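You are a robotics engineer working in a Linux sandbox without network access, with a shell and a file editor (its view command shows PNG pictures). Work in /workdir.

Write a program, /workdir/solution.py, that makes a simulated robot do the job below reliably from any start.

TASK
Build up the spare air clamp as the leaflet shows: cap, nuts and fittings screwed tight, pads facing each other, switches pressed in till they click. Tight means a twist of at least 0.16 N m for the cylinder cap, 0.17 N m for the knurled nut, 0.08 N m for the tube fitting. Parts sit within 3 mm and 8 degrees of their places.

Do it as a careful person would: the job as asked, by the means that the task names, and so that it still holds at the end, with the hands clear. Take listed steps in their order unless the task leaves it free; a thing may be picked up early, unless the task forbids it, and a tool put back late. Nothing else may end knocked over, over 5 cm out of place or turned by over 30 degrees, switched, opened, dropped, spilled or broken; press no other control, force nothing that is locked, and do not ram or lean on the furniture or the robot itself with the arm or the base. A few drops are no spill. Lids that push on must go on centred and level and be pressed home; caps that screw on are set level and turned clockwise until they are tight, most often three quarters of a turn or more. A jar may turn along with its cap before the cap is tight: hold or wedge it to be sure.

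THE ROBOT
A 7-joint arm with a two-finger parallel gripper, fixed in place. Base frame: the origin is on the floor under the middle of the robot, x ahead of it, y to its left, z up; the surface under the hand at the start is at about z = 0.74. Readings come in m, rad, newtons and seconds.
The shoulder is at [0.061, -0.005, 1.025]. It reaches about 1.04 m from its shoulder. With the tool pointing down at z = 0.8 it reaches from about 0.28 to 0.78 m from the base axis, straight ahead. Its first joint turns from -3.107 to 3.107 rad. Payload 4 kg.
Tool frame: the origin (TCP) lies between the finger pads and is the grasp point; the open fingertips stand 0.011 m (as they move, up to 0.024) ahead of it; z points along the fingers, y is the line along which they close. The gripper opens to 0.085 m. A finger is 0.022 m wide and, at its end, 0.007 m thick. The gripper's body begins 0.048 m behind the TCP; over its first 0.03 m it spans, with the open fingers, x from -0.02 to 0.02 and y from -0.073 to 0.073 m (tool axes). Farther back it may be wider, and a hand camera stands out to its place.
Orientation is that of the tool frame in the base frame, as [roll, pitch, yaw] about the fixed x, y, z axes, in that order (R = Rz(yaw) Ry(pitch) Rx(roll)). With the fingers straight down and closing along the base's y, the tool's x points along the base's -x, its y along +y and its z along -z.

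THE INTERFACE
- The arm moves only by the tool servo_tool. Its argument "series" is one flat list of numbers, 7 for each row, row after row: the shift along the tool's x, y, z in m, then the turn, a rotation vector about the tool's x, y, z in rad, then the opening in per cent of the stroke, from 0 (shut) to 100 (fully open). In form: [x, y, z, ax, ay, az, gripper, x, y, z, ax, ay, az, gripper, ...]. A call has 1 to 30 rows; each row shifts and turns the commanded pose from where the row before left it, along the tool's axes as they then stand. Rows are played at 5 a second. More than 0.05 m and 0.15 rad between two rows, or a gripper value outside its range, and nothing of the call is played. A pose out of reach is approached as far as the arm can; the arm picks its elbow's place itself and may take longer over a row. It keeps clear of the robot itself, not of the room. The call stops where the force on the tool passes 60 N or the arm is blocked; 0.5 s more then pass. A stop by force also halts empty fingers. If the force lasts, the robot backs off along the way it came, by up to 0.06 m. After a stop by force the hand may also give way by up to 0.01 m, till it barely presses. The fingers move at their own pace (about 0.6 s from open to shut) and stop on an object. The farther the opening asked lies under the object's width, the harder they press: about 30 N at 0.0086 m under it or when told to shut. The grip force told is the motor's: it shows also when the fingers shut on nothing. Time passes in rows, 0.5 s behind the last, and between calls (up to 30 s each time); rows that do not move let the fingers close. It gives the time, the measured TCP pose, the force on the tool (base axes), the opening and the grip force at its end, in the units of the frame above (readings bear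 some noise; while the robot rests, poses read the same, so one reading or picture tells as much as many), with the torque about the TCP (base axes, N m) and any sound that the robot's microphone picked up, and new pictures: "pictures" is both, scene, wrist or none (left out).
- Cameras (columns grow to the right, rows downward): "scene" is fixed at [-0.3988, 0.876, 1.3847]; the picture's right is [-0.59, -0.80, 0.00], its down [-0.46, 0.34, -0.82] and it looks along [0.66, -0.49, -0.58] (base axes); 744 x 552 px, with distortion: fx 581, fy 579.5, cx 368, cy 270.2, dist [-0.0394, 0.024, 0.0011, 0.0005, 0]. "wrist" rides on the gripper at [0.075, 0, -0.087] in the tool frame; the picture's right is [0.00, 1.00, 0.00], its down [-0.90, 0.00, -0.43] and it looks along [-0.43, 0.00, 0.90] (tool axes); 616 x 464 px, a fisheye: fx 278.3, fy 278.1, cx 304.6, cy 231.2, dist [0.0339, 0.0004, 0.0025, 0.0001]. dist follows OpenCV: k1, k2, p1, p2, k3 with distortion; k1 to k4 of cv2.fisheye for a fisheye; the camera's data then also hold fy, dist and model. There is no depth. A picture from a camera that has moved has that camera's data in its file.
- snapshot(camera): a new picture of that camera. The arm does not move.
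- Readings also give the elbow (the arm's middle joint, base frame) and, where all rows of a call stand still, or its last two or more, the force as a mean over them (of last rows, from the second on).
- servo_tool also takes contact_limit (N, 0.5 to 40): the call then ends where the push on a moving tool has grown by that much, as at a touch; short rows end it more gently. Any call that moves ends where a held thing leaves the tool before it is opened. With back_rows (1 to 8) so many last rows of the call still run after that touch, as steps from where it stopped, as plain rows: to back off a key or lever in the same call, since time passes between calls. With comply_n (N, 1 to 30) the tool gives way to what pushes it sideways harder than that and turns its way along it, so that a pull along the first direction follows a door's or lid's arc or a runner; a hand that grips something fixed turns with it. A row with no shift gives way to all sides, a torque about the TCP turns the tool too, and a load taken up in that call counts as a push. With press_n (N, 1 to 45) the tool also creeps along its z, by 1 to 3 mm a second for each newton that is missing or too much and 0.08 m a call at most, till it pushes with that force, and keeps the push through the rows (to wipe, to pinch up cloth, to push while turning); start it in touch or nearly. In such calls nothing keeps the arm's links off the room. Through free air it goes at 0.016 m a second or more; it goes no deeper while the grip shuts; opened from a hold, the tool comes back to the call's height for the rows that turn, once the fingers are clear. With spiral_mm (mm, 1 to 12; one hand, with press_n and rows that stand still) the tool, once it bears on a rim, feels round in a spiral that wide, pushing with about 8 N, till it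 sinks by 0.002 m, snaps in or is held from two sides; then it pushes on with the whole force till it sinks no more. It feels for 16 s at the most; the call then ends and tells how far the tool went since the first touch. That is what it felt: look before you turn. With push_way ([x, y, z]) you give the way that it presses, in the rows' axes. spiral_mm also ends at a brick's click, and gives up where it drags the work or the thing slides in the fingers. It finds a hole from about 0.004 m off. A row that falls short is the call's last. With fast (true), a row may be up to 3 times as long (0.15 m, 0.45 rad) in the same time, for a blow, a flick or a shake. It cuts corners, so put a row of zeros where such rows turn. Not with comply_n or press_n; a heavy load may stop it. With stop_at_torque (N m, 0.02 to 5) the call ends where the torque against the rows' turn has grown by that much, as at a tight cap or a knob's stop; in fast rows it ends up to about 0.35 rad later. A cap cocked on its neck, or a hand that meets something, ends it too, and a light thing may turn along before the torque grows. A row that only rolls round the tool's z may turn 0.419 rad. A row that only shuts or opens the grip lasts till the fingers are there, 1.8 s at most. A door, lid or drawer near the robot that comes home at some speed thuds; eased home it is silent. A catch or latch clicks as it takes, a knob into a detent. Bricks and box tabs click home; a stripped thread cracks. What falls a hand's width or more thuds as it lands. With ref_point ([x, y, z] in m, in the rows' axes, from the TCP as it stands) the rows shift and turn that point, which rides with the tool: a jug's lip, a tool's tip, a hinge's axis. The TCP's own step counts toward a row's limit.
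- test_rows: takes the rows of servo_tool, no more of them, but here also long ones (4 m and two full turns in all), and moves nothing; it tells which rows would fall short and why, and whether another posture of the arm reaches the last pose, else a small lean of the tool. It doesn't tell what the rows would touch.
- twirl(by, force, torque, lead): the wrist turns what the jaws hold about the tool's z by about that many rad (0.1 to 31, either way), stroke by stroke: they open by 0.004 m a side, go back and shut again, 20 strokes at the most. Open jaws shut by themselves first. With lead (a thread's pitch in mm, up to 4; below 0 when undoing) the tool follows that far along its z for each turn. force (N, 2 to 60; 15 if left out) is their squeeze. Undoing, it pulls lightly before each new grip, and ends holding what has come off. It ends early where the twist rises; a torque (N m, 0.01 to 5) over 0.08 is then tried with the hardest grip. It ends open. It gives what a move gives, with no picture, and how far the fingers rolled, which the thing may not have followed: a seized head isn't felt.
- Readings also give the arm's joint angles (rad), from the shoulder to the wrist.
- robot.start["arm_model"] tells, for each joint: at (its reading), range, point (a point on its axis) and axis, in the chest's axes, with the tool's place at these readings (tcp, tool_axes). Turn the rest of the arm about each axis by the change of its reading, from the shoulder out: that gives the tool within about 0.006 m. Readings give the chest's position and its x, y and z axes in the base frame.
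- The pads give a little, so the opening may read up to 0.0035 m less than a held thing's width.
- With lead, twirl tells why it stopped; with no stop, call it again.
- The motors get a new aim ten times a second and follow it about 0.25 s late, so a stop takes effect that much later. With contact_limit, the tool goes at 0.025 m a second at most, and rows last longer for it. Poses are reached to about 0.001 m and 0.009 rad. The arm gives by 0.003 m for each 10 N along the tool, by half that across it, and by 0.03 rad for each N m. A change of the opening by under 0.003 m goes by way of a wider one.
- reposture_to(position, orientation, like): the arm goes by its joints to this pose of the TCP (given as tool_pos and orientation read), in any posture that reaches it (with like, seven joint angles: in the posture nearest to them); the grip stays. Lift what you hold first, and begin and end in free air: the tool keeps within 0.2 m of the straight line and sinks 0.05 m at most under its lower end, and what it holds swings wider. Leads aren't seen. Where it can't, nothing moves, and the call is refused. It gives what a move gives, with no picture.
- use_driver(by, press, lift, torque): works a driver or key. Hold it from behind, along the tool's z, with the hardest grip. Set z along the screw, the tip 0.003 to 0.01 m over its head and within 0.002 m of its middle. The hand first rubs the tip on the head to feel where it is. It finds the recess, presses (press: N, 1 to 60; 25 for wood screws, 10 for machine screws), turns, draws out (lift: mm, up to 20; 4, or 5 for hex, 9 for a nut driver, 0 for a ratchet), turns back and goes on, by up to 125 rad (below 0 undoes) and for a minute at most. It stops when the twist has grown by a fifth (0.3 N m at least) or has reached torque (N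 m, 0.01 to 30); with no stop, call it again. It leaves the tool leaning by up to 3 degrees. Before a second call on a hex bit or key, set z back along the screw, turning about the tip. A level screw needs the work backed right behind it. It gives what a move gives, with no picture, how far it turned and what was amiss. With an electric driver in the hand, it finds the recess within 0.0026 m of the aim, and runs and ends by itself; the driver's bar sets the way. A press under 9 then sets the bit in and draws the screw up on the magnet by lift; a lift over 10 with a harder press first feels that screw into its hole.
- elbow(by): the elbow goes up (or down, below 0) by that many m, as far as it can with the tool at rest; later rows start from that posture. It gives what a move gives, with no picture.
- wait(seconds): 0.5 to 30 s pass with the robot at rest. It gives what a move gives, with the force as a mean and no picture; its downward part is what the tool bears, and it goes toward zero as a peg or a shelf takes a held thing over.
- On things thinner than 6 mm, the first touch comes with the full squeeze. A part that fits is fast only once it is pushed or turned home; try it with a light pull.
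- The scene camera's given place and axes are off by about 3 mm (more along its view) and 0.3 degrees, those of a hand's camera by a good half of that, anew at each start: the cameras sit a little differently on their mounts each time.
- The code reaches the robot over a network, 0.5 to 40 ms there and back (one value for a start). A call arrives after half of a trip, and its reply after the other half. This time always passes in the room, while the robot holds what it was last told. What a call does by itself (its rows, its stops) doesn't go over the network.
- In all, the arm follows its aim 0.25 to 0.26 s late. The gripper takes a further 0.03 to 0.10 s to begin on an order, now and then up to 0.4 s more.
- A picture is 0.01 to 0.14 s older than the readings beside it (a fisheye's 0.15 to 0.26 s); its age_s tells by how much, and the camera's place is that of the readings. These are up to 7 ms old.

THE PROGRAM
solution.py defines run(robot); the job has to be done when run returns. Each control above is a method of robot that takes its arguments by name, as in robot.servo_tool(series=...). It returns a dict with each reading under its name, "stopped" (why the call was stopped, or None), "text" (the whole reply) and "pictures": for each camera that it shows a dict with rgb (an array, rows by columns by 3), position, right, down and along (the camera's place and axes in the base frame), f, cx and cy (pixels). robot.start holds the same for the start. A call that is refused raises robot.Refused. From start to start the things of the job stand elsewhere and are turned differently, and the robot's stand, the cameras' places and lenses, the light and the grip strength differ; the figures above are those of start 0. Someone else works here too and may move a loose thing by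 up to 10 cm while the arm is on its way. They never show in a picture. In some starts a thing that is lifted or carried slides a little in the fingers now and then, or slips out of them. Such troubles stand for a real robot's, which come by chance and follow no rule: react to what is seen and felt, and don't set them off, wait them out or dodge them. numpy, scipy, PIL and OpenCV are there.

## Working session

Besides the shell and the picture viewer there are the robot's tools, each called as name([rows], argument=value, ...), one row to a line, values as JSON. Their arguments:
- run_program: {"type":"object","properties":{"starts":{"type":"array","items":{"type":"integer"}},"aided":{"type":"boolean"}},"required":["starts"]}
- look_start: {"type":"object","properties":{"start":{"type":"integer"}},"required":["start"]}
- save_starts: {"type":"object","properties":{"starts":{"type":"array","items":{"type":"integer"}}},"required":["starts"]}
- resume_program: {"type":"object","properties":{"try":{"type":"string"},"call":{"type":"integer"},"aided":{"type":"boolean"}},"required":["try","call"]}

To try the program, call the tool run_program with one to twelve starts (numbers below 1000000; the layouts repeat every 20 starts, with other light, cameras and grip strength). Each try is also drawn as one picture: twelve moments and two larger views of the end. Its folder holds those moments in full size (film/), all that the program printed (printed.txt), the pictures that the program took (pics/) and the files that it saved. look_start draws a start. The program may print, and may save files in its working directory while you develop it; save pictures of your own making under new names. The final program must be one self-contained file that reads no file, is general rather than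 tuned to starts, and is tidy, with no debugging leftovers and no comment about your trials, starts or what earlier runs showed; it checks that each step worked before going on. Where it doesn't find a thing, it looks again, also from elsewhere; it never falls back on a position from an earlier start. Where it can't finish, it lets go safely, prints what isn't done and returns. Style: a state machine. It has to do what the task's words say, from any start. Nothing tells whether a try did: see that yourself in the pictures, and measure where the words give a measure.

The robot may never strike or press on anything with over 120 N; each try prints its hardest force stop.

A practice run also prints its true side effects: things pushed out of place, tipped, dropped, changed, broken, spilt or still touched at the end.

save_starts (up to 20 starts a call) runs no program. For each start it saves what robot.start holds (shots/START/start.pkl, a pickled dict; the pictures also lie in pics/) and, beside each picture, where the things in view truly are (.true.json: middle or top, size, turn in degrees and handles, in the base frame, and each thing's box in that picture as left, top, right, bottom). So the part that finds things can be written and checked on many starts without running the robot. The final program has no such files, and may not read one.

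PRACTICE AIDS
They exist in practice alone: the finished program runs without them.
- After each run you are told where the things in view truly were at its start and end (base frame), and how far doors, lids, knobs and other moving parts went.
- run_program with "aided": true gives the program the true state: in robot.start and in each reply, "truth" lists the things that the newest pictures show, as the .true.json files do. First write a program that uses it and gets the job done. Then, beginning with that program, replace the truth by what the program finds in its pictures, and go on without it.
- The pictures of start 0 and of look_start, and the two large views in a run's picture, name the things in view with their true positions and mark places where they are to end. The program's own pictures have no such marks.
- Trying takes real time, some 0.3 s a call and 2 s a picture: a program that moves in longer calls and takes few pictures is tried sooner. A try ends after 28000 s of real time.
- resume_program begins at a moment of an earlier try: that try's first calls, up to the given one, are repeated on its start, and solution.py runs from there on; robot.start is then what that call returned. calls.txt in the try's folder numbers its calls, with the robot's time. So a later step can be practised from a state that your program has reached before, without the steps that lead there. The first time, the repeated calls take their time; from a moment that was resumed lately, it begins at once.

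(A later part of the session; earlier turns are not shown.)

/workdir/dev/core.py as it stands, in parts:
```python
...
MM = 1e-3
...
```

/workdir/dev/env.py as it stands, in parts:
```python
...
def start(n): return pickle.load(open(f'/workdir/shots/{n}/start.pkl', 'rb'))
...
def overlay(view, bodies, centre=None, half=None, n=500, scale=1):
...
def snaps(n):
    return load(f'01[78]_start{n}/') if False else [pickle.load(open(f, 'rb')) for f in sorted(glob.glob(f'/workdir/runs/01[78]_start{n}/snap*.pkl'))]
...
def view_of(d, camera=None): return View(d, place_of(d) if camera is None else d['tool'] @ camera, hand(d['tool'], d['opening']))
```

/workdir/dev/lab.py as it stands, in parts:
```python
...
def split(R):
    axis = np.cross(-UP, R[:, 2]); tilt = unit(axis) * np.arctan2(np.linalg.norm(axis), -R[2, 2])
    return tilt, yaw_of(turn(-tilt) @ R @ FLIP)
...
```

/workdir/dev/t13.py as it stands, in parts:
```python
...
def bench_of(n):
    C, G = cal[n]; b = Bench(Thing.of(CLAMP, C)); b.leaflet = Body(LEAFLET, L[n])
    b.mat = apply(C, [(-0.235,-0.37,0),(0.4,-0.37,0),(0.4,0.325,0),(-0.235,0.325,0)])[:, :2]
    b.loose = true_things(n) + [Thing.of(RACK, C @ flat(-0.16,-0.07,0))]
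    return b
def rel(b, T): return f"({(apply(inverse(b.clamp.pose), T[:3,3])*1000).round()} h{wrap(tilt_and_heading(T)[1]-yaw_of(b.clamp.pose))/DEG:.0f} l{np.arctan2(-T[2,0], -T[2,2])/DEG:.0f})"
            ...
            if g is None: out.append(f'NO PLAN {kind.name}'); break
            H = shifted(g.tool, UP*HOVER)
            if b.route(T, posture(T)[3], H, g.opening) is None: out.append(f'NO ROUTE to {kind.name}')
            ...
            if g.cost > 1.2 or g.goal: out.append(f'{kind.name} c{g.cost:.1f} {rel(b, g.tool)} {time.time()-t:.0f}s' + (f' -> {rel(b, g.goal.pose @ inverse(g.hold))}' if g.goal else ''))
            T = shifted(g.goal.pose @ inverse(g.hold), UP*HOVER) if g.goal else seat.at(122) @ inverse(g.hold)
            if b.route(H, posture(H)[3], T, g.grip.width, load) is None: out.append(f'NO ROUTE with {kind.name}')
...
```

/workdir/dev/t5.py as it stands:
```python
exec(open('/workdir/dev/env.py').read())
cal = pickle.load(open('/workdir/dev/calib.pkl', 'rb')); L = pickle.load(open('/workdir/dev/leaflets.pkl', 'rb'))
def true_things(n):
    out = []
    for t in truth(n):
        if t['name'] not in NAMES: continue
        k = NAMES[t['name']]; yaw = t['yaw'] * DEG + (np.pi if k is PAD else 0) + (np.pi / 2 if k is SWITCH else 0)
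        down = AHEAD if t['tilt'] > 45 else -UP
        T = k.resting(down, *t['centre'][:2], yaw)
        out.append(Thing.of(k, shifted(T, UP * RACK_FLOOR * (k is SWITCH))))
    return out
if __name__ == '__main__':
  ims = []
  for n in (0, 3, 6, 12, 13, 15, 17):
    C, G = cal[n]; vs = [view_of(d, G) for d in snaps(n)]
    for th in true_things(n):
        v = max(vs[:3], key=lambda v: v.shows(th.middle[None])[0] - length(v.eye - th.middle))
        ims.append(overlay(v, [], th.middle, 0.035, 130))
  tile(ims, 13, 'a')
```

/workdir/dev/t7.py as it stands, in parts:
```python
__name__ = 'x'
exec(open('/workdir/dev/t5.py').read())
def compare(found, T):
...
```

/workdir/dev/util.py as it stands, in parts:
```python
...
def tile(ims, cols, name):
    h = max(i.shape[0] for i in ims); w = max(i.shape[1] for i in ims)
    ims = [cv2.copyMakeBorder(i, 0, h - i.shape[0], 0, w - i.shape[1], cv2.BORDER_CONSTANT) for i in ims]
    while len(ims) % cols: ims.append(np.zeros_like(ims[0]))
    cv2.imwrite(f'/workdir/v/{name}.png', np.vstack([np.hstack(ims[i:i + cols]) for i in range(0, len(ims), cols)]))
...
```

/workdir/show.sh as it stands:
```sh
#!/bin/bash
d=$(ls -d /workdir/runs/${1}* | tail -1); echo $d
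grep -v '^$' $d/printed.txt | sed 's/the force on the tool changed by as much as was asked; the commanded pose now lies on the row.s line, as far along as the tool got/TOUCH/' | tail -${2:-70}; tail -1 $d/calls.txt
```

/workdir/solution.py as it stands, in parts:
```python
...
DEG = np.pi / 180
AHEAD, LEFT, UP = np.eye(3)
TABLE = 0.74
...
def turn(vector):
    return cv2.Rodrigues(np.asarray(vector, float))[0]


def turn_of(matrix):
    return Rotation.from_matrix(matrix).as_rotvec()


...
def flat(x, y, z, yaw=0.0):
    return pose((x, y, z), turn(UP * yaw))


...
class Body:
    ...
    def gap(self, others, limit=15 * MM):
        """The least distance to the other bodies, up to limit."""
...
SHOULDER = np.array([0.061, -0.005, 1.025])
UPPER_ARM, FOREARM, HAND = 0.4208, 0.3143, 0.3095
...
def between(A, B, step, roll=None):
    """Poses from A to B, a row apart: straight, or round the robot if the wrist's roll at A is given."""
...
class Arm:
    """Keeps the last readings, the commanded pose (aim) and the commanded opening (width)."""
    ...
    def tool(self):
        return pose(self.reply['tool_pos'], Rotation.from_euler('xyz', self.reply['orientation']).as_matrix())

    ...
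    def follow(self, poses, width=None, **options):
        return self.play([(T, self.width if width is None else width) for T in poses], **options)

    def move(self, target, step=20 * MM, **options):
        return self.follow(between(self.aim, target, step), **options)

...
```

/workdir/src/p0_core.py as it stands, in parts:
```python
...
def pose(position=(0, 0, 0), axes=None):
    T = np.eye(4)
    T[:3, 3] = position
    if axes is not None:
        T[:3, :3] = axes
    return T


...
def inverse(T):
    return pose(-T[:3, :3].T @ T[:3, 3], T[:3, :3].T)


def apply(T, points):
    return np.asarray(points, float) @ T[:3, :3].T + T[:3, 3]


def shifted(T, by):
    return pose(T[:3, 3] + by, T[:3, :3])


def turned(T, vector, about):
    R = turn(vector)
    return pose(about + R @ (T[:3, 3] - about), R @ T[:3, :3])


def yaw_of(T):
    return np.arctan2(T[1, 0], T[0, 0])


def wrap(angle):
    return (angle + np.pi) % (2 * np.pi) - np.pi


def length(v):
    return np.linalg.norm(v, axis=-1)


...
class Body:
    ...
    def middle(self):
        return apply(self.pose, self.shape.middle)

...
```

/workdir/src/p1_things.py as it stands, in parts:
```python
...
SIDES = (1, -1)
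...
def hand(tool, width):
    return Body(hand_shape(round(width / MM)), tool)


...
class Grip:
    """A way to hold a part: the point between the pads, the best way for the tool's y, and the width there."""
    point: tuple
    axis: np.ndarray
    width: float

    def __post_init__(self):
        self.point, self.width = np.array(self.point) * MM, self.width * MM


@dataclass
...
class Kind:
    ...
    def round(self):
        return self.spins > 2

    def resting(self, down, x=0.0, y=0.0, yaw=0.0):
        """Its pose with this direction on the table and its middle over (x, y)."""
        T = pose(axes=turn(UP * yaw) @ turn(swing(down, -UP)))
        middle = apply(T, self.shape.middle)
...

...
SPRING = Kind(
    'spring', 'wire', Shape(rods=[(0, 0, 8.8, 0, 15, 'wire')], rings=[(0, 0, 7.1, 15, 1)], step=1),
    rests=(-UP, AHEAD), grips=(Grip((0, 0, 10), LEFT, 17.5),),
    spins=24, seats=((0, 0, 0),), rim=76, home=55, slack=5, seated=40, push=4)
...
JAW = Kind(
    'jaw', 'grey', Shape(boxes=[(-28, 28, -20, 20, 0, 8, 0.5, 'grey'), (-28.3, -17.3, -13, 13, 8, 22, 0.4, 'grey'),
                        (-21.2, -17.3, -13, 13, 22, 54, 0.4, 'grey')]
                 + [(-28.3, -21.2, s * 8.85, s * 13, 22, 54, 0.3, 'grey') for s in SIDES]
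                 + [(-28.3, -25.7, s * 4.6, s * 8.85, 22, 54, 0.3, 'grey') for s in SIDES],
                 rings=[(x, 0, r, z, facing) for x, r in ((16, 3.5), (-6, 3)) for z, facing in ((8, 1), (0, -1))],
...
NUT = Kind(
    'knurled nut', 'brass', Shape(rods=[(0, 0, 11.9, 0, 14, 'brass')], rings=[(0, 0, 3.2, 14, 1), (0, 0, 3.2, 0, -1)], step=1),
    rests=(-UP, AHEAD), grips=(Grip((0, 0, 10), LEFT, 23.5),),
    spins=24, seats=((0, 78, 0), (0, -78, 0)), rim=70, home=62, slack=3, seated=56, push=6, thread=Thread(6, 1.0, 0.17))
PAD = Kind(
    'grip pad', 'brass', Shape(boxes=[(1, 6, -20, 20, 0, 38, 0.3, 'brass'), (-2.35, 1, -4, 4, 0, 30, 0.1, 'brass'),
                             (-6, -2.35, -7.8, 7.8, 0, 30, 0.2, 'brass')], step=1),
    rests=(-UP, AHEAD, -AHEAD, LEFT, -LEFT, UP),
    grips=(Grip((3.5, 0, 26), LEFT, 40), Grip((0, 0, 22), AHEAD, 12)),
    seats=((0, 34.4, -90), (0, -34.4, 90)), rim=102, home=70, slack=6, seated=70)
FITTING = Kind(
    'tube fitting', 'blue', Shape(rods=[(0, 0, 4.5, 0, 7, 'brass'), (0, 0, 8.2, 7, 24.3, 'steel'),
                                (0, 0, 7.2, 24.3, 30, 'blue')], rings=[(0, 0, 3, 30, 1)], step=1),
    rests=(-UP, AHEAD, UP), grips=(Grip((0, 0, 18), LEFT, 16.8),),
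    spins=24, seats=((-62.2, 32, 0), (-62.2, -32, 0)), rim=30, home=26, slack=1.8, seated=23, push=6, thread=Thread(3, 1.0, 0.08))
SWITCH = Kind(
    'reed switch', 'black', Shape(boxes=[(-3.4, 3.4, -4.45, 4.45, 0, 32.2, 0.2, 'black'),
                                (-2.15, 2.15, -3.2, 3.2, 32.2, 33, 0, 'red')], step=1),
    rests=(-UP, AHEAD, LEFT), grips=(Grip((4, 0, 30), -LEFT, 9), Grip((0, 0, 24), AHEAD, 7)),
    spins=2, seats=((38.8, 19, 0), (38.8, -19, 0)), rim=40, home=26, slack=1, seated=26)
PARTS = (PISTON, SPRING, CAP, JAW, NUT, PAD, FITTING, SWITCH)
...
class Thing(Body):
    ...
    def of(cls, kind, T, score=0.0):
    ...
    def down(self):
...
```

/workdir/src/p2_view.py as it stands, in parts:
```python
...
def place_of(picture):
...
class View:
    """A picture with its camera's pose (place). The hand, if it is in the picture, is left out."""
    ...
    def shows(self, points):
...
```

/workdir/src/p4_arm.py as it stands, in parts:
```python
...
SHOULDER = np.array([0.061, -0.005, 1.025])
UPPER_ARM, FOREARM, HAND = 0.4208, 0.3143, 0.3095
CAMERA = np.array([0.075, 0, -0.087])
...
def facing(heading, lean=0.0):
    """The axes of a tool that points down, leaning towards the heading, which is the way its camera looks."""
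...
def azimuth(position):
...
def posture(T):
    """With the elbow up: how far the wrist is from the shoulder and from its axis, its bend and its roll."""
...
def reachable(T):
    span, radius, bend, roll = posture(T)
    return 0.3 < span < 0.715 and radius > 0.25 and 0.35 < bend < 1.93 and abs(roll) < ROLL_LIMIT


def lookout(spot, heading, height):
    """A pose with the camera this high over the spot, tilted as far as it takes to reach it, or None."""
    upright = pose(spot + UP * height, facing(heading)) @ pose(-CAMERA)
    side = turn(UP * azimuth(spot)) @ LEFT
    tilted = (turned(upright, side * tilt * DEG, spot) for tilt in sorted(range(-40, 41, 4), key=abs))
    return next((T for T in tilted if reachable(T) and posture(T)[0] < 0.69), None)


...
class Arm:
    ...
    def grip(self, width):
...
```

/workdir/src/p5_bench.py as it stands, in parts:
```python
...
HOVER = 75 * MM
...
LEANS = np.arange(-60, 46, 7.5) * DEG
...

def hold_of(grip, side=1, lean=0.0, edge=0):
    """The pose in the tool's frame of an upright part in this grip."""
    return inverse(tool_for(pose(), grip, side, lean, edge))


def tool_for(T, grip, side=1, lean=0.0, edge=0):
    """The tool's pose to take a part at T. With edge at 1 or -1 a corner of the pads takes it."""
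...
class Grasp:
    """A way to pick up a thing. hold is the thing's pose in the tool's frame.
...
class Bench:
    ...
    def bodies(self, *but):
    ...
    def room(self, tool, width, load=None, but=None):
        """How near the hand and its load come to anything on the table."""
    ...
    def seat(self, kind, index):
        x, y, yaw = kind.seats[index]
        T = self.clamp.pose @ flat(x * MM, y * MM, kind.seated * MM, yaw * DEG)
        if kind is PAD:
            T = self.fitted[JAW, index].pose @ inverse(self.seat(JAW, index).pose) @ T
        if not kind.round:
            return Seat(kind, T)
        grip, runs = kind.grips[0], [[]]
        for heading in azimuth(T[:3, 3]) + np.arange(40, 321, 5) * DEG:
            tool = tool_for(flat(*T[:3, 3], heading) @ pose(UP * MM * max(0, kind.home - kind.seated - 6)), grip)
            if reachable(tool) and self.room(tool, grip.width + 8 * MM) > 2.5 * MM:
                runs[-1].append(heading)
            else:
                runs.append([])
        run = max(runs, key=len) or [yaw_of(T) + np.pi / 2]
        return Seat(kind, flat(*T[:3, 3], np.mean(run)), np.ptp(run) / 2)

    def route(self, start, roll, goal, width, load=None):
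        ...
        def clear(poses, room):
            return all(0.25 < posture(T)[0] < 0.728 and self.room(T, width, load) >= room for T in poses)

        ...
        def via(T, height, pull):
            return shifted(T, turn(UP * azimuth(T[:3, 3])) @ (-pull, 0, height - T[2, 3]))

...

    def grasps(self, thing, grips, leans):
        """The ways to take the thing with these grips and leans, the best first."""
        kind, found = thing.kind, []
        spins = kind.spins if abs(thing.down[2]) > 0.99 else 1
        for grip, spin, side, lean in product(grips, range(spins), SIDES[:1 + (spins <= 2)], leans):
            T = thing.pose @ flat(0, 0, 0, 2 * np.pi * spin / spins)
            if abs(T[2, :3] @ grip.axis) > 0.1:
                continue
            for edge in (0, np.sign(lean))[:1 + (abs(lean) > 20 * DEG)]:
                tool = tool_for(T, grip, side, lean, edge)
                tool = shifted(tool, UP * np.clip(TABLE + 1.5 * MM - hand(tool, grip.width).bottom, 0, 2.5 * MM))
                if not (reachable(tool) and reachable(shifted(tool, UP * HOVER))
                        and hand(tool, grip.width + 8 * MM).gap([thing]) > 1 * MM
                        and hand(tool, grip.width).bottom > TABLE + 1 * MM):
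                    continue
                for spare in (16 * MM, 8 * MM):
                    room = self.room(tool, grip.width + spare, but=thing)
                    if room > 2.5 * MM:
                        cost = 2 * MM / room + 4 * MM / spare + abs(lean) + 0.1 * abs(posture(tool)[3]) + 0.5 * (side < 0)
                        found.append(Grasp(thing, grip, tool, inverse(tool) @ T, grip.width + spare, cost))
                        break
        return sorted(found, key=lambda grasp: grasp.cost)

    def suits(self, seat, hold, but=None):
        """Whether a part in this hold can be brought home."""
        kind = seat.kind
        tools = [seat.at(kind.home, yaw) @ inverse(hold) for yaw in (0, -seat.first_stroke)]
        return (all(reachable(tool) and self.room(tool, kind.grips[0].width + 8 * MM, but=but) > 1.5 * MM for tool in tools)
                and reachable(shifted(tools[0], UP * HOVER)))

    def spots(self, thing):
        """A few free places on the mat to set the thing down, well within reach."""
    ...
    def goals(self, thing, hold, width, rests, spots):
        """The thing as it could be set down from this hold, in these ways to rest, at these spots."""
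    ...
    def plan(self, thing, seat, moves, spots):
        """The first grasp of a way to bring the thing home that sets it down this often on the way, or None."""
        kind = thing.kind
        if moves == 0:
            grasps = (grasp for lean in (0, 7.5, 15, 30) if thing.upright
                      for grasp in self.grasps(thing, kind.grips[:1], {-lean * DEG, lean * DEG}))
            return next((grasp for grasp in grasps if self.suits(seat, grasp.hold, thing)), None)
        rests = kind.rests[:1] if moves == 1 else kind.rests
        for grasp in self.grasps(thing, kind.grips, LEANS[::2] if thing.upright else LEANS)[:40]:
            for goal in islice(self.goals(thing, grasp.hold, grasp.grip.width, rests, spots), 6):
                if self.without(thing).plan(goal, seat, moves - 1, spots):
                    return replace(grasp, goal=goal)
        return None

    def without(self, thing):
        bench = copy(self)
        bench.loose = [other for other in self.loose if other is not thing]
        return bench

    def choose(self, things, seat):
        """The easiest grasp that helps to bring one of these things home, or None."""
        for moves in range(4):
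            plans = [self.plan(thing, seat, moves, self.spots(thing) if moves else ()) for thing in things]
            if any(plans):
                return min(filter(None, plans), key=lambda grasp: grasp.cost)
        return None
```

```bash
cd /workdir; cat > /tmp/x.py <<'EOF'
import sys; sys.argv=['x']
exec(open('/workdir/dev/t13.py').read())
b = bench_of(1)
for kind in PARTS:
    for i in range(len(kind.seats)):
        seat=b.seat(kind,i); th=[t for t in b.loose if t.kind is kind][0]
        t=time.time(); sp=b.spots(th); g=b.plan(th,seat,0,()) or b.plan(th,seat,1,sp)
        print(kind.name, round(time.time()-t,1), g and rel(b,g.tool), g and g.goal is not None, [(apply(inverse(b.clamp.pose), s)[:2]*1000).round() for s in sp], flush=True)
        b.loose.remove(th); b.fitted[kind,i]=Thing.of(kind,seat.pose)
EOF
timeout 200 python3 /tmp/x.py
```

```text
piston 0.5 ([-167. -201.   58.] h-178 l-0) False [array([-120., -240.]), array([-160.,  120.]), array([ -40., -200.]), array([  80., -280.])]
spring 0.5 ([-109.   70.   28.] h180 l-0) False [array([-120., -240.]), array([-160.,   80.]), array([ -40., -200.]), array([-200.,  160.])]
cylinder cap 0.4 ([-63. 276.  26.] h-142 l-7) False [array([-120., -240.]), array([-160.,   80.]), array([ -40., -200.]), array([-160.,  280.])]
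jaw 0.3 ([-105.  188.   58.] h-23 l-0) False [array([-120., -240.]), array([-160.,  120.]), array([-160.,  200.]), array([-80., 240.])]
jaw 0.2 ([ 50. 299.  55.] h56 l30) False [array([-120., -240.]), array([-160.,  120.]), array([-160.,  200.]), array([-80., 240.])]
```

```bash
cd /workdir; cat > /tmp/x.py <<'EOF'
import sys; sys.argv=['x']
exec(open('/workdir/dev/t13.py').read())
for n in range(20):
    C=cal[n][0]; out=[]
    for x,y,z in ((0,0,80),(0,0,130),(0,78,84),(0,-78,84),(0,78,125),(0,39,112),(0,39,160),(0,34,165),(43,19,74),(43,19,125)):
        p=apply(C,np.array((x,y,z))*MM); out.append(posture(pose(p,facing(azimuth(p)+np.pi)))[0])
    print(n, C[:2,3].round(2), round(yaw_of(C)/DEG), np.array(out).round(3).tolist(), round(posture(pose(p,facing(azimuth(p)+np.pi)))[2],2))
EOF
timeout 200 python3 /tmp/x.py; grep -rh "out of reach" runs/*/printed.txt | cut -c1-250 | head -5
```

```text
0 [0.24 0.58] 45 [0.619, 0.629, 0.659, 0.588, 0.667, 0.644, 0.656, 0.655, 0.664, 0.674] 1.32
1 [0.38 0.58] 45 [0.674, 0.684, 0.7, 0.658, 0.708, 0.692, 0.703, 0.702, 0.72, 0.728] 1.62
2 [0.53 0.29] 0 [0.562, 0.574, 0.607, 0.527, 0.616, 0.59, 0.603, 0.602, 0.607, 0.617] 1.14
3 [0.53 0.34] 0 [0.59, 0.601, 0.639, 0.549, 0.647, 0.619, 0.632, 0.63, 0.634, 0.644] 1.22
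4 [0.49 0.4 ] 45 [0.6, 0.611, 0.604, 0.608, 0.612, 0.606, 0.619, 0.62, 0.641, 0.651] 1.24
5 [0.28 0.61] 45 [0.663, 0.673, 0.701, 0.634, 0.708, 0.687, 0.698, 0.697, 0.709, 0.718] 1.53
6 [0.49 0.33] 45 [0.555, 0.566, 0.552, 0.57, 0.561, 0.558, 0.572, 0.574, 0.594, 0.604] 1.11
7 [0.53 0.29] 0 [0.562, 0.574, 0.607, 0.527, 0.616, 0.59, 0.603, 0.602, 0.607, 0.617] 1.14
8 [0.56 0.33] 45 [0.611, 0.621, 0.602, 0.631, 0.61, 0.611, 0.623, 0.626, 0.648, 0.658] 1.26
9 [0.35 0.61] 45 [0.69, 0.699, 0.72, 0.668, 0.728, 0.709, 0.72, 0.719, 0.735, 0.744] 1.77
10 [0.53 0.24] 0 [0.538, 0.55, 0.578, 0.509, 0.587, 0.564, 0.577, 0.576, 0.583, 0.594] 1.08
11 [0.28 0.47] 45 [0.534, 0.546, 0.566, 0.513, 0.576, 0.556, 0.569, 0.569, 0.579, 0.59] 1.07
12 [0.24 0.58] 45 [0.619, 0.63, 0.659, 0.588, 0.667, 0.644, 0.656, 0.655, 0.665, 0.674] 1.32
13 [0.28 0.54] 45 [0.598, 0.609, 0.633, 0.573, 0.642, 0.621, 0.633, 0.632, 0.644, 0.653] 1.24
14 [0.31 0.58] 45 [0.644, 0.654, 0.676, 0.62, 0.684, 0.664, 0.676, 0.675, 0.689, 0.698] 1.42
15 [0.53 0.29] 0 [0.562, 0.574, 0.607, 0.527, 0.616, 0.59, 0.603, 0.602, 0.607, 0.617] 1.14
16 [0.63 0.29] 0 [0.648, 0.658, 0.687, 0.618, 0.695, 0.672, 0.684, 0.683, 0.694, 0.703] 1.44
17 [0.31 0.51] 45 [0.58, 0.591, 0.61, 0.561, 0.619, 0.6, 0.613, 0.613, 0.626, 0.636] 1.19
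18 [0.49 0.33] 45 [0.554, 0.566, 0.551, 0.57, 0.561, 0.558, 0.572, 0.574, 0.594, 0.604] 1.11
19 [0.53 0.29] 0 [0.562, 0.574, 0.607, 0.527, 0.616, 0.59, 0.603, 0.602, 0.607, 0.617] 1.14
out of reach, approached as far as the arm can: row 3 (row 3: joint 4 at its end (1 is at the shoulder); short by 0.001 m and 0.052 rad)
```

```bash
cd /workdir; cat > dev/s2.py <<'EOF'
def run(robot):
    arm = Arm(robot)
    print([j['range'] for j in robot.start['arm_model']['joints']] if 'joints' in robot.start['arm_model'] else robot.start['arm_model'])
    C = flat(0.35, 0.61, 0.74, 45 * DEG)
    az = azimuth(C[:3, 3]) - 0.9
    def at(span, heading, z=0.90):
        dz = z + HAND - SHOULDER[2]
        return pose((*(SHOULDER + turn(UP * az) @ (np.sqrt(span ** 2 - dz ** 2), 0, 0))[:2], z), facing(az + heading * DEG))
    az = azimuth(C[:3, 3]); Z = 0.97
    arm.follow(between(arm.aim, at(0.68, 180, Z), 0.04, arm.roll), 0.03)
    for heading in (180, -110, 70):
        arm.follow(between(arm.aim, at(0.69, heading, Z), 0.04, arm.roll))
        for span in (0.70, 0.71, 0.72, 0.725, 0.729, 0.732, 0.735, 0.738):
            T = at(span, heading, Z); ok = arm.move(T, 0.003)
            print(heading, span, ok, np.round((arm.tool - T)[:3, 3] * 1000, 1), np.round(turn_of(arm.tool[:3, :3] @ T[:3, :3].T) * 1000), arm.reply['joint angles'], [l for l in arm.reply['text'].split('\n') if 'reach' in l or 'joints allow' in l])
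            if not ok: break
    print('\n' * 3000)
EOF
cat src/p*.py dev/s2.py > solution.py
```

```text
(no output)
```

run_program(starts=[9], aided=true)

```text
start 9: the program ran to its end; ended at 38 s after 28 calls; force stops 0; side effects: none; picture: runs/019_start9/film.png
truly, at the start (base frame, m): brass piston middle [0.212, 0.451, 0.765], turned 92.0 degrees; piston spring middle [0.137, 0.742, 0.747], turned 92.0 degrees; clamp jaw middle [0.089, 0.622, 0.767], turned 140.0 degrees; grip pad middle [0.202, 0.562, 0.759], turned 55.0 degrees; clamp jaw middle [0.164, 0.682, 0.767], turned -174.0 degrees; grip pad middle [0.38, 0.367, 0.759], turned 94.0 degrees; cylinder cap middle [0.482, 0.514, 0.747], turned 56.0 degrees; knurled nut middle [0.184, 0.498, 0.747], turned -141.0 degrees; tube fitting middle [0.428, 0.45, 0.755], turned -39.0 degrees; reed switch middle [0.299, 0.436, 0.759], turned -45.0 degrees; knurled nut middle [0.561, 0.435, 0.747], turned -177.0 degrees; tube fitting middle [0.368, 0.742, 0.755], turned -67.0 degrees; reed switch middle [0.327, 0.408, 0.759], turned -45.0 degrees
truly, at the end (base frame, m): brass piston middle [0.212, 0.451, 0.765], turned 92.0 degrees; piston spring middle [0.137, 0.742, 0.747], turned 92.0 degrees; clamp jaw middle [0.089, 0.622, 0.767], turned 140.0 degrees; grip pad middle [0.202, 0.562, 0.759], turned 55.0 degrees; clamp jaw middle [0.164, 0.682, 0.767], turned -174.0 degrees; grip pad middle [0.38, 0.367, 0.759], turned 94.0 degrees; cylinder cap middle [0.482, 0.514, 0.747], turned 56.0 degrees; knurled nut middle [0.184, 0.498, 0.747], turned -141.0 degrees; tube fitting middle [0.428, 0.45, 0.755], turned -39.0 degrees; reed switch middle [0.299, 0.436, 0.759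], turned -45.0 degrees; knurled nut middle [0.561, 0.435, 0.747], turned -177.0 degrees; tube fitting middle [0.368, 0.742, 0.755], turned -67.0 degrees; reed switch middle [0.327, 0.408, 0.759], turned -45.0 degrees; leaflet middle [0.532, 0.796, 0.873], turned -45.0 degrees; red plug middle [0.614, 0.33, 0.746], turned -45.0 degrees
```

```bash
cd /workdir; ./show.sh 019 | cut -c1-260
```

```text
/workdir/runs/019_start9
{'at': [1.50255, 0.13387, -0.03159, 1.50639, 0.00419, 1.50168, 1.60762], 'range': [[-3.05433, 3.05433], [-2.19911, 2.19911], [-3.05433, 3.05433], [0.03491, 2.53073], [-3.05433, 3.05433], [-2.04204, 2.04204], [-3.05433, 3.05433]], 'point': [[0.06, 0.0, -0.1284]
180 0.7 True [-1.  -0.1  0.2] [3. 2. 5.] [1.236, 0.918, 0.37, 0.679, -0.293, 1.578, 0.129] ["joints allow a turn about the tool's z of: [3.316, -3.142]"]
180 0.71 True [-0.8 -1.3  0.1] [3. 2. 5.] [1.222, 0.955, 0.365, 0.599, -0.3, 1.618, 0.117] ["joints allow a turn about the tool's z of: [3.316, -3.142]"]
180 0.72 True [ 0.6 -0.3  0. ] [3. 2. 5.] [1.199, 1.011, 0.361, 0.475, -0.309, 1.681, 0.099] ["joints allow a turn about the tool's z of: [3.142, -3.142]"]
180 0.725 True [0.8 0.1 0.4] [3. 2. 5.] [1.189, 1.04, 0.358, 0.403, -0.314, 1.717, 0.087] ["joints allow a turn about the tool's z of: [3.142, -2.967]"]
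180 0.729 True [ 0.1 -0.8  0.6] [3. 2. 5.] [1.18, 1.061, 0.356, 0.354, -0.318, 1.744, 0.079] ["joints allow a turn about the tool's z of: [3.142, -2.967]"]
180 0.732 True [-0.2 -1.1 -0.2] [3. 2. 5.] [1.175, 1.08, 0.354, 0.314, -0.321, 1.763, 0.072] ["joints allow a turn about the tool's z of: [3.142, -2.967]"]
180 0.735 True [-0.3 -0.5  0.1] [2. 1. 4.] [1.162, 1.112, 0.353, 0.241, -0.326, 1.801, 0.058] ["joints allow a turn about the tool's z of: [3.142, -2.967]"]
180 0.738 True [-0.   0.5  0.2] [3. 2. 5.] [1.143, 1.164, 0.347, 0.113, -0.337, 1.869, 0.033] ["joints allow a turn about the tool's z of: [2.967, -2.967]"]
-110 0.7 True [-0.1  0.5  0.1] [-1. -5. -0.] [1.19, 0.916, 0.215, 0.665, -0.166, 1.571, 1.293] ["joints allow a turn about the tool's z of: [4.538, -1.92]"]
-110 0.71 True [-0.3 -0.3 -0.4] [ 0. -3. -0.] [1.182, 0.955, 0.211, 0.581, -0.169, 1.614, 1.286] ["joints allow a turn about the tool's z of: [4.538, -1.92]"]
-110 0.72 True [-0.6 -1.6 -0.3] [-1. -5. -0.] [1.173, 1.0, 0.209, 0.487, -0.175, 1.663, 1.279] ["joints allow a turn about the tool's z of: [4.538, -1.92]"]
-110 0.725 True [-1.  -0.4 -0.4] [-1. -3.  2.] [1.168, 1.033, 0.209, 0.412, -0.178, 1.703, 1.271] ["joints allow a turn about the tool's z of: [4.363, -1.745]"]
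-110 0.729 True [-1.  -0.6  0.8] [-1. -3. -1.] [1.161, 1.059, 0.208, 0.351, -0.182, 1.737, 1.265] ["joints allow a turn about the tool's z of: [4.363, -1.745]"]
-110 0.732 True [-1.2 -1.2  1.3] [-2. -4.  2.] [1.157, 1.077, 0.208, 0.311, -0.183, 1.759, 1.262] ["joints allow a turn about the tool's z of: [4.363, -1.745]"]
-110 0.735 True [ 0.  -0.8  0.9] [-0. -3. -0.] [1.148, 1.114, 0.206, 0.229, -0.187, 1.803, 1.253] ["joints allow a turn about the tool's z of: [4.363, -1.745]"]
-110 0.738 True [ 0.5 -1.7  1.3] [-0. -3. -0.] [1.14, 1.147, 0.206, 0.154, -0.19, 1.843, 1.248] ["joints allow a turn about the tool's z of: [4.189, -1.745]"]
70 0.7 True [0.8 0.1 0.2] [-1. -2.  1.] [1.316, 0.951, 0.66, 0.672, -0.522, 1.625, -1.709] ["joints allow a turn about the tool's z of: [1.396, -5.061]"]
70 0.71 True [ 0.5 -1.3 -0.6] [-0. -1.  2.] [1.292, 0.984, 0.653, 0.595, -0.531, 1.658, -1.728] ["joints allow a turn about the tool's z of: [1.396, -5.061]"]
70 0.72 True [ 0.3 -2.  -0.6] [-2.  0.  2.] [1.262, 1.025, 0.644, 0.492, -0.543, 1.707, -1.758] ["joints allow a turn about the tool's z of: [1.396, -5.061]"]
70 0.725 True [ 0.4 -1.   1.3] [-0. -1.  2.] [1.239, 1.054, 0.639, 0.412, -0.552, 1.745, -1.78] ["joints allow a turn about the tool's z of: [1.222, -4.887]"]
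70 0.729 True [-0.3 -1.   0.9] [-0. -1.  1.] [1.225, 1.075, 0.634, 0.36, -0.559, 1.768, -1.798] ["joints allow a turn about the tool's z of: [1.222, -4.887]"]
70 0.732 True [-0.6 -0.8  0.2] [-0. -1.  2.] [1.211, 1.096, 0.63, 0.305, -0.565, 1.794, -1.815] ["joints allow a turn about the tool's z of: [1.222, -4.887]"]
70 0.735 True [-0.2 -0.8 -0.3] [-0. -1.  1.] [1.194, 1.121, 0.625, 0.239, -0.572, 1.824, -1.836] ["joints allow a turn about the tool's z of: [1.222, -4.887]"]
70 0.738 True [-0.1 -1.  -0.9] [-0. -1.  1.] [1.175, 1.147, 0.62, 0.171, -0.581, 1.854, -1.857] ["joints allow a turn about the tool's z of: [1.222, -4.887]"]
28 37.6 s servo_tool
```

```bash
cd /workdir; python3 - <<'EOF'
p='src/p4_arm.py'; s=open(p).read()
s=s.replace("UPPER_ARM, FOREARM, HAND = 0.4208, 0.3143, 0.3095","UPPER_ARM, FOREARM, HAND = 0.4208, 0.3185, 0.3095\nFULL_SPAN = 0.73")
s=s.replace("return 0.3 < span < 0.715 and","return 0.3 < span < FULL_SPAN and")
s=s.replace('''def lookout(spot''','''def raised(T, by):
    """The pose, higher up by so much, and tilted about the TCP if the arm would be too short otherwise."""
    T = shifted(T, UP * by)
    side = turn(UP * azimuth(T[:3, 3])) @ LEFT
    tilted = (turned(T, -side * tilt * DEG, T[:3, 3]) for tilt in range(20))
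    return next((one for one in tilted if posture(one)[0] < FULL_SPAN), T)


def lookout(spot''')
open(p,'w').write(s)
p='src/p5_bench.py'; s=open(p).read()
s=s.replace('''def hold_of(grip, side=1, lean=0.0, edge=0):
    """The pose in the tool's frame of an upright part in this grip."""
    return inverse(tool_for(pose(), grip, side, lean, edge))


''','')
s=s.replace("0.25 < posture(T)[0] < 0.728","0.25 < posture(T)[0] < FULL_SPAN + 5 * MM")
s=s.replace("return shifted(T, turn(UP * azimuth(T[:3, 3])) @ (-pull, 0, height - T[2, 3]))","return raised(shifted(T, turn(UP * azimuth(T[:3, 3])) @ (-pull, 0, 0)), height - T[2, 3])")
s=s.replace("if not (reachable(tool) and reachable(shifted(tool, UP * HOVER))\n","if not (reachable(tool) and reachable(shifted(tool, UP * 30 * MM))\n")
s=s.replace('''        return (all(reachable(tool) and self.room(tool, kind.grips[0].width + 8 * MM, but=but) > 1.5 * MM for tool in tools)
                and reachable(shifted(tools[0], UP * HOVER)))
''','''        return (all(reachable(tool) and self.room(tool, kind.grips[0].width + 8 * MM, but=but) > 1.5 * MM for tool in tools)
                and reachable(seat.at(kind.rim + 15) @ inverse(hold)))
''')
s=s.replace("self.room(tool, grip.width + 8 * MM) > 2.5 * MM:\n                runs","self.room(tool, grip.width + 8 * MM) > 2 * MM:\n                runs")
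s=s.replace(" @ pose(UP * MM * max(0, kind.home - kind.seated - 6)), grip)"," @ pose(UP * MM * (0 if kind.thread else kind.home - kind.seated)), grip)")
old=s[s.index("        for grasp in self.grasps(thing, kind.grips, LEANS[::2]"):s.index("    def without(")]
new='''        options = (replace(grasp, goal=goal)
                   for grasp in self.grasps(thing, kind.grips, LEANS[::2] if thing.upright else LEANS)
                   for goal in islice(self.goals(thing, grasp.hold, grasp.grip.width, rests, spots), 3))
        return next((grasp for grasp in islice(options, 12)
                     if self.without(thing).plan(grasp.goal, seat, moves - 1, spots)), None)

'''
s=s.replace(old,new).replace("for moves in range(4):","for moves in range(3):")
open(p,'w').write(s)
EOF
sed -i 's/shifted(g.tool, UP\*HOVER)/raised(g.tool, HOVER)/; s/seat.at(122) @ inverse(g.hold)/raised(seat.at(kind.rim) @ inverse(g.hold), (122 - kind.rim) * MM)/' dev/t13.py
(timeout 550 python3 dev/t13.py "range(0,20,2)" > /tmp/a.txt 2>&1 & timeout 550 python3 dev/t13.py "range(1,20,2)" > /tmp/b.txt 2>&1; wait); sort -n /tmp/a.txt /tmp/b.txt
```

```text
0 18 s jaw c1.2 ([ 77. 206.  60.] h23 l30) 1s -> ([ -38. -217.   60.] h-175 l30)
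1 21 s 
2 17 s grip pad c0.8 ([ 187. -210.   39.] h-126 l-15) 1s -> ([  36. -197.   39.] h145 l-15)
3 17 s jaw c1.4 ([ 85. 240.  60.] h-122 l-30) 0s | grip pad c1.2 ([ 84. 133.  39.] h-131 l-15) 0s -> ([  36. -237.   39.] h146 l-15)
4 15 s 
5 16 s 
6 14 s grip pad c1.8 ([ 57. 122.  40.] h-72 l30) 1s | tube fitting c1.4 ([ -68. -156.   28.] h144 l30) 1s -> ([-132. -256.   22.] h-126 l-60)
7 12 s NO PLAN jaw | NO PLAN tube fitting
8 10 s 
9 126 s NO PLAN reed switch
10 11 s jaw c0.7 ([103. 285.  57.] h-148 l-15) 0s -> ([-167.  182.   57.] h-173 l-15)
11 7 s 
12 13 s piston c0.7 ([ 58. 220.  57.] h-144 l-15) 3s -> ([-165.   80.   57.] h179 l-15)
13 8 s NO PLAN tube fitting
14 10 s 
15 17 s NO PLAN spring
16 11 s spring c0.7 ([ 82. 132.  27.] h-144 l-15) 2s -> ([-165.   80.   27.] h177 l-15)
17 12 s cylinder cap c1.0 ([170. 273.  28.] h-179 l-30) 1s -> ([-163.  160.   28.] h177 l-30) | tube fitting c1.2 ([90. 52. 27.] h92 l-7) 2s -> ([  -5. -200.   27.] h178 l-8) | tube fitting c1.5 ([ -10. -200.   27.] h-2 l38) 1s -> ([  -1. -219.   25.] h-92 l-52)
18 8 s 
19 8 s 
```

```bash
cd /workdir; cat > /tmp/x.py <<'EOF'
import sys; sys.argv=['x']
exec(open('/workdir/dev/t13.py').read())
ims=[]
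for n,kind in ((7,JAW),(7,FITTING),(13,FITTING),(15,SPRING)):
    b = bench_of(n); C,G=cal[n]; vs=[view_of(d,G) for d in snaps(n)]
    for th in b.loose:
        if th.kind is kind:
            g=b.grasps(th, kind.grips, LEANS); print(n, kind.name, th.upright, (apply(inverse(b.clamp.pose), th.middle)*1000).round(), round(length(th.middle-SHOULDER),2), len(g), [rel(b,x.tool) for x in g[:12]], 'gap', round(th.gap(b.bodies(th),0.06)*1000))
            if len(g)<30 and not (kind is JAW and g):
                v = max(vs[:3], key=lambda v: v.shows(th.middle[None])[0] - length(v.eye - th.middle)); ims.append(overlay(v,[th,b.leaflet],th.middle,0.12,300))
tile(ims,3,'a')
b=bench_of(9); s=b.seat(SWITCH,0)
for i in (0,1):
    for k in (JAW,NUT,PAD): b.fitted[k,i]=Thing.of(k,b.seat(k,i).pose)
for lean in (0,-7.5,-15,-30):
    T=tool_for(s.at(26),SWITCH.grips[0],1,lean*DEG); print(lean, posture(T), posture(shifted(T,UP*0.029))[0], b.room(T,0.017))
EOF
python3 /tmp/x.py
```

```text
7 jaw True [118.  -4.  27.] 0.7 49 ['([127.  17.  58.] h157 l-0)', '([129.  16.  58.] h157 l7)', '([125.  18.  58.] h157 l-7)', '([127.  17.  58.] h67 l-0)', '([126.  15.  58.] h67 l7)', '([123.  18.  57.] h157 l-15)', '([128.  19.  58.] h67 l-7)', '([125.  12.  57.] h67 l15)', '([126.  17.  60.] h157 l-23)', '([121.  19.  56.] h157 l-23)', '([127.  17.  58.] h-113 l-0)', '([124.  10.  56.] h67 l23)'] gap 27
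7 jaw True [193. 213.  27.] 0.87 0 [] gap 44
7 tube fitting False [  54. -132.    8.] 0.61 0 [] gap 19
7 tube fitting True [ -11. -300.   15.] 0.53 361 ['([ -11. -300.   36.] h-176 l-0)', '([ -11. -300.   36.] h169 l-0)', '([ -11. -300.   36.] h-161 l-0)', '([ -11. -300.   36.] h154 l-0)', '([ -11. -300.   36.] h-146 l-0)', '([ -11. -300.   36.] h139 l-0)', '([ -11. -300.   36.] h124 l-0)', '([ -11. -300.   36.] h-131 l-0)', '([ -11. -300.   36.] h-116 l-0)', '([ -11. -300.   36.] h109 l-0)', '([  -9. -300.   36.] h-176 l7)', '([ -13. -300.   36.] h-176 l-7)'] gap 47
13 tube fitting False [ -31. -141.    8.] 0.59 0 [] gap 4
13 tube fitting True [-205. -154.   15.] 0.44 195 ['([-205. -154.   36.] h-172 l-0)', '([-205. -154.   36.] h-157 l-0)', '([-205. -154.   36.] h173 l-0)', '([-205. -154.   36.] h-142 l-0)', '([-205. -154.   36.] h158 l-0)', '([-205. -154.   36.] h-127 l-0)', '([-202. -154.   36.] h-172 l7)', '([-202. -153.   36.] h-157 l7)', '([-202. -154.   36.] h173 l7)', '([-203. -153.   36.] h-142 l7)', '([-203. -152.   36.] h-127 l7)', '([-205. -154.   36.] h143 l-0)'] gap 23
15 spring True [68. 76.  7.] 0.71 2 ['([67. 76. 30.] h-173 l-23)', '([67. 76. 30.] h7 l23)'] gap 5
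0 (np.float64(0.7349342398210812), np.float64(0.7283264355245357), np.float64(1.5799516491763224), np.float64(-0.3542908900964874)) 0.739373059745062 0.002736775626243808
-7.5 (np.float64(0.695011048787116), np.float64(0.6884143366235816), np.float64(1.1851878105320077), np.float64(-0.3923705979196403)) 0.6995871079896505 0.0
-15 (np.float64(0.6553581463722702), np.float64(0.6495340084942106), np.float64(0.9069594079424678), np.float64(-0.46652908748079186)) 0.6598420872855595 0.0
-30 (np.float64(0.5801865383664065), np.float64(0.5776233216792827), np.float64(0.45320076936823867), np.float64(-0.8769921224287005)) 0.5836240840421635 1e-06
```

View /workdir/v/a.png

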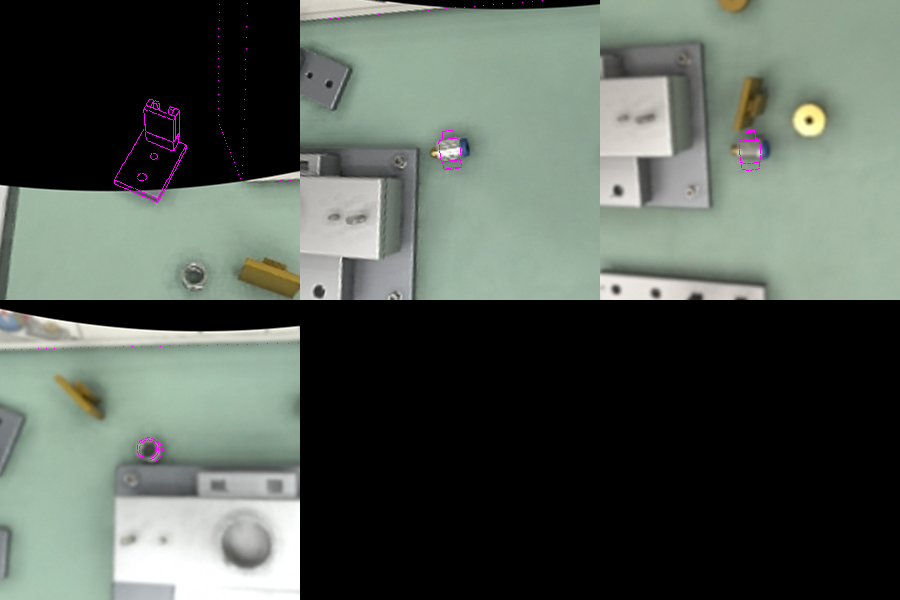

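```bash
cd /workdir; python3 - <<'EOF'
p='src/p1_things.py'; s=open(p).read()
s=s.replace('''    """A way to hold a part: the point between the pads, the best way for the tool's y, and the width there."""
    point: tuple
    axis: np.ndarray
    width: float
''','''    """A way to hold a part: the point between the pads, the best way for the tool's y, and the width there.

    edges tells where on the pads the point may lie: 0 is their middle, 1 and -1 are their corners.
    """
    point: tuple
    axis: np.ndarray
    width: float
    edges: tuple = (0, 1, -1)
''')
s=s.replace("Grip((4, 0, 30), -LEFT, 9)","Grip((0, 0, 28.5), -LEFT, 9, (-1,))")
open(p,'w').write(s)
p='src/p5_bench.py'; s=open(p).read()
old=s[s.index("    def grasps(self"):s.index("    def suits(")]
new='''    def grasp(self, thing, T, grip, side, lean):
        """A way to take the thing, seen as standing at T, from this side with this lean, or None."""
        for edge, spare in product(grip.edges, (16 * MM, 8 * MM)):
            tool = tool_for(T, grip, side, lean, edge)
            lacking = TABLE + 1.5 * MM - hand(tool, grip.width).bottom
            tool = shifted(tool, UP * max(lacking, 0))
            if lacking > 3 * MM or not (reachable(tool) and reachable(shifted(tool, UP * 30 * MM))):
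                continue
            room = self.room(tool, grip.width + spare, but=thing)
            if room > 2.5 * MM and hand(tool, grip.width + spare).gap([thing]) > 1 * MM:
                cost = 2 * MM / room + 4 * MM / spare + abs(lean) + 0.1 * abs(posture(tool)[3]) + 0.3 * abs(edge)
                return Grasp(thing, grip, tool, inverse(tool) @ T, grip.width + spare, cost + 0.5 * (side < 0))
        return None

    def grasps(self, thing, grips, leans):
        """The ways to take the thing with these grips and leans, the best first."""
        spins = thing.kind.spins if abs(thing.down[2]) > 0.99 else 1
        poses = [thing.pose @ flat(0, 0, 0, 2 * np.pi * spin / spins) for spin in range(spins)]
        found = [self.grasp(thing, T, grip, side, lean)
                 for T, grip, side, lean in product(poses, grips, SIDES[:1 + (spins <= 2)], leans)
                 if abs(T[2, :3] @ grip.axis) < 0.1]
        return sorted(filter(None, found), key=lambda grasp: grasp.cost)

'''
s=s.replace(old,new).replace("for lean in (0, 7.5, 15, 30) if","for lean in (0, 3, 8, 15, 25) if")
open(p,'w').write(s)
p='dev/t5.py'; s=open(p).read()
s=s.replace("        T = k.resting(down,","        if t['tilt'] > 45: yaw += np.pi / 2 * SGN\n        T = k.resting(down,").replace("def true_things","SGN = 1\ndef true_things")
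open(p,'w').write(s)
EOF
cat > /tmp/x.py <<'EOF'
import sys; sys.argv=['x']
exec(open('/workdir/dev/t13.py').read())
ims=[]
for n in (6,7,13,17):
    b = bench_of(n); C,G=cal[n]; vs=[view_of(d,G) for d in snaps(n)]
    for th in b.loose:
        if not th.upright:
            v = max(vs[:3], key=lambda v: v.shows(th.middle[None])[0] - length(v.eye - th.middle)); ims.append(overlay(v,[th],th.middle,0.04,150))
tile(ims,4,'a')
b=bench_of(7); th=[t for t in b.loose if t.kind is JAW and length(t.middle-SHOULDER)>0.8][0]
print(apply(inverse(b.clamp.pose), b.leaflet.pose[:3,3]), wrap(yaw_of(th.pose)-yaw_of(b.clamp.pose))/DEG)
for grip in JAW.grips:
  for side in SIDES:
    out=[]
    for lean in LEANS[::1]:
        T=tool_for(th.pose,grip,side,lean); p=posture(T)
        if p[0]<0.75: out.append(f"l{lean/DEG:.0f} sp{p[0]:.3f} b{p[2]:.2f} r{p[3]:.2f} room{b.room(T,grip.width+0.008,but=th)*1000:.0f} self{hand(T,grip.width+0.008).gap([th])*1000:.0f}")
    print(rel(b,T), out)
EOF
python3 /tmp/x.py
```

```text
[ 0.17 -0.08  0.  ] 152.0098805317697
([202. 208.  53.] h-28 l45) []
([224. 196.  53.] h152 l45) []
([207. 191.  53.] h62 l45) ['l22 sp0.734 b1.18 r-2.56 room0 self4', 'l30 sp0.700 b0.83 r-2.39 room0 self4', 'l38 sp0.669 b0.61 r-2.12 room0 self4', 'l45 sp0.643 b0.49 r-1.69 room0 self4']
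([219. 213.  53.] h-118 l45) ['l-60 sp0.606 b0.60 r2.33 room0 self4', 'l-52 sp0.621 b0.49 r1.95 room0 self4', 'l-45 sp0.643 b0.49 r1.45 room0 self4', 'l-38 sp0.669 b0.61 r1.02 room0 self4', 'l-30 sp0.700 b0.83 r0.75 room0 self4', 'l-22 sp0.734 b1.18 r0.58 room0 self4']
```

View /workdir/v/a.png

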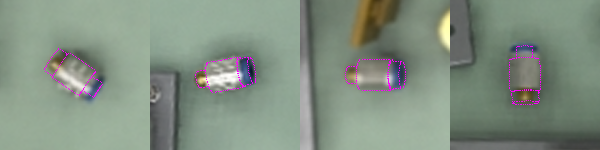

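```bash
cd /workdir; cat > /tmp/x.py <<'EOF'
import sys; sys.argv=['x']
exec(open('/workdir/dev/t13.py').read())
b=bench_of(7); th=[t for t in b.loose if t.kind is JAW and length(t.middle-SHOULDER)>0.8][0]
print([(t.kind.name,(apply(inverse(b.clamp.pose), t.middle)*1000).round()) for t in b.loose if length(t.middle-th.middle)<0.2])
for side in SIDES:
  for lean in (24,30,38,45):
    for dh in (0,-15,15):
        T=tool_for(turned(th.pose,UP*dh*DEG,apply(th.pose,JAW.grips[1].point)),JAW.grips[1],side,side*lean*DEG); H=hand(T,0.019)
        print(rel(b,T), round(posture(T)[0],3), {getattr(getattr(o,'kind',None),'name','leaflet'): round(H.gap([o])*1000) for o in b.bodies(th) if H.gap([o])<0.0149})
s=start(7); v=View(s['pictures']['scene'],place_of(s['pictures']['scene']))
tile([overlay(v,[th,b.leaflet],th.middle+(0,-0.05,0.08),0.25,700)],1,'a')
EOF
python3 /tmp/x.py
```

```text
[('spring', array([ 95., 184.,   7.])), ('jaw', array([193., 213.,  27.])), ('grip pad', array([ 91., 131.,  19.]))]
([210. 196.  56.] h62 l24) 0.727 {'leaflet': 0}
([208. 197.  56.] h47 l24) 0.714 {'leaflet': 2}
([211. 195.  56.] h77 l24) 0.749 {'leaflet': 0}
([209. 194.  55.] h62 l30) 0.7 {'leaflet': 0}
([207. 196.  55.] h47 l30) 0.684 {'leaflet': 1}
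([211. 194.  55.] h77 l30) 0.728 {'leaflet': 0}
([208. 193.  54.] h62 l38) 0.667 {'leaflet': 0}
([206. 194.  54.] h47 l38) 0.646 {'leaflet': 0}
([211. 192.  54.] h77 l38) 0.703 {'leaflet': 0}
([207. 191.  53.] h62 l45) 0.643 {'leaflet': 0}
([204. 193.  53.] h47 l45) 0.617 {'leaflet': 0}
([210. 190.  53.] h77 l45) 0.685 {'leaflet': 0}
([210. 196.  56.] h-118 l-24) 0.727 {'leaflet': 0}
([208. 197.  56.] h-133 l-24) 0.714 {'leaflet': 2}
([211. 195.  56.] h-103 l-24) 0.749 {'leaflet': 0}
([209. 194.  55.] h-118 l-30) 0.7 {'leaflet': 0}
([207. 196.  55.] h-133 l-30) 0.684 {'leaflet': 1}
([211. 194.  55.] h-103 l-30) 0.728 {'leaflet': 0}
([208. 193.  54.] h-118 l-38) 0.667 {'leaflet': 0}
([206. 194.  54.] h-133 l-38) 0.646 {'leaflet': 0}
([211. 192.  54.] h-103 l-38) 0.703 {'leaflet': 0}
([207. 191.  53.] h-118 l-45) 0.643 {'leaflet': 0}
([204. 193.  53.] h-133 l-45) 0.617 {'leaflet': 0}
([210. 190.  53.] h-103 l-45) 0.685 {'leaflet': 0}
```

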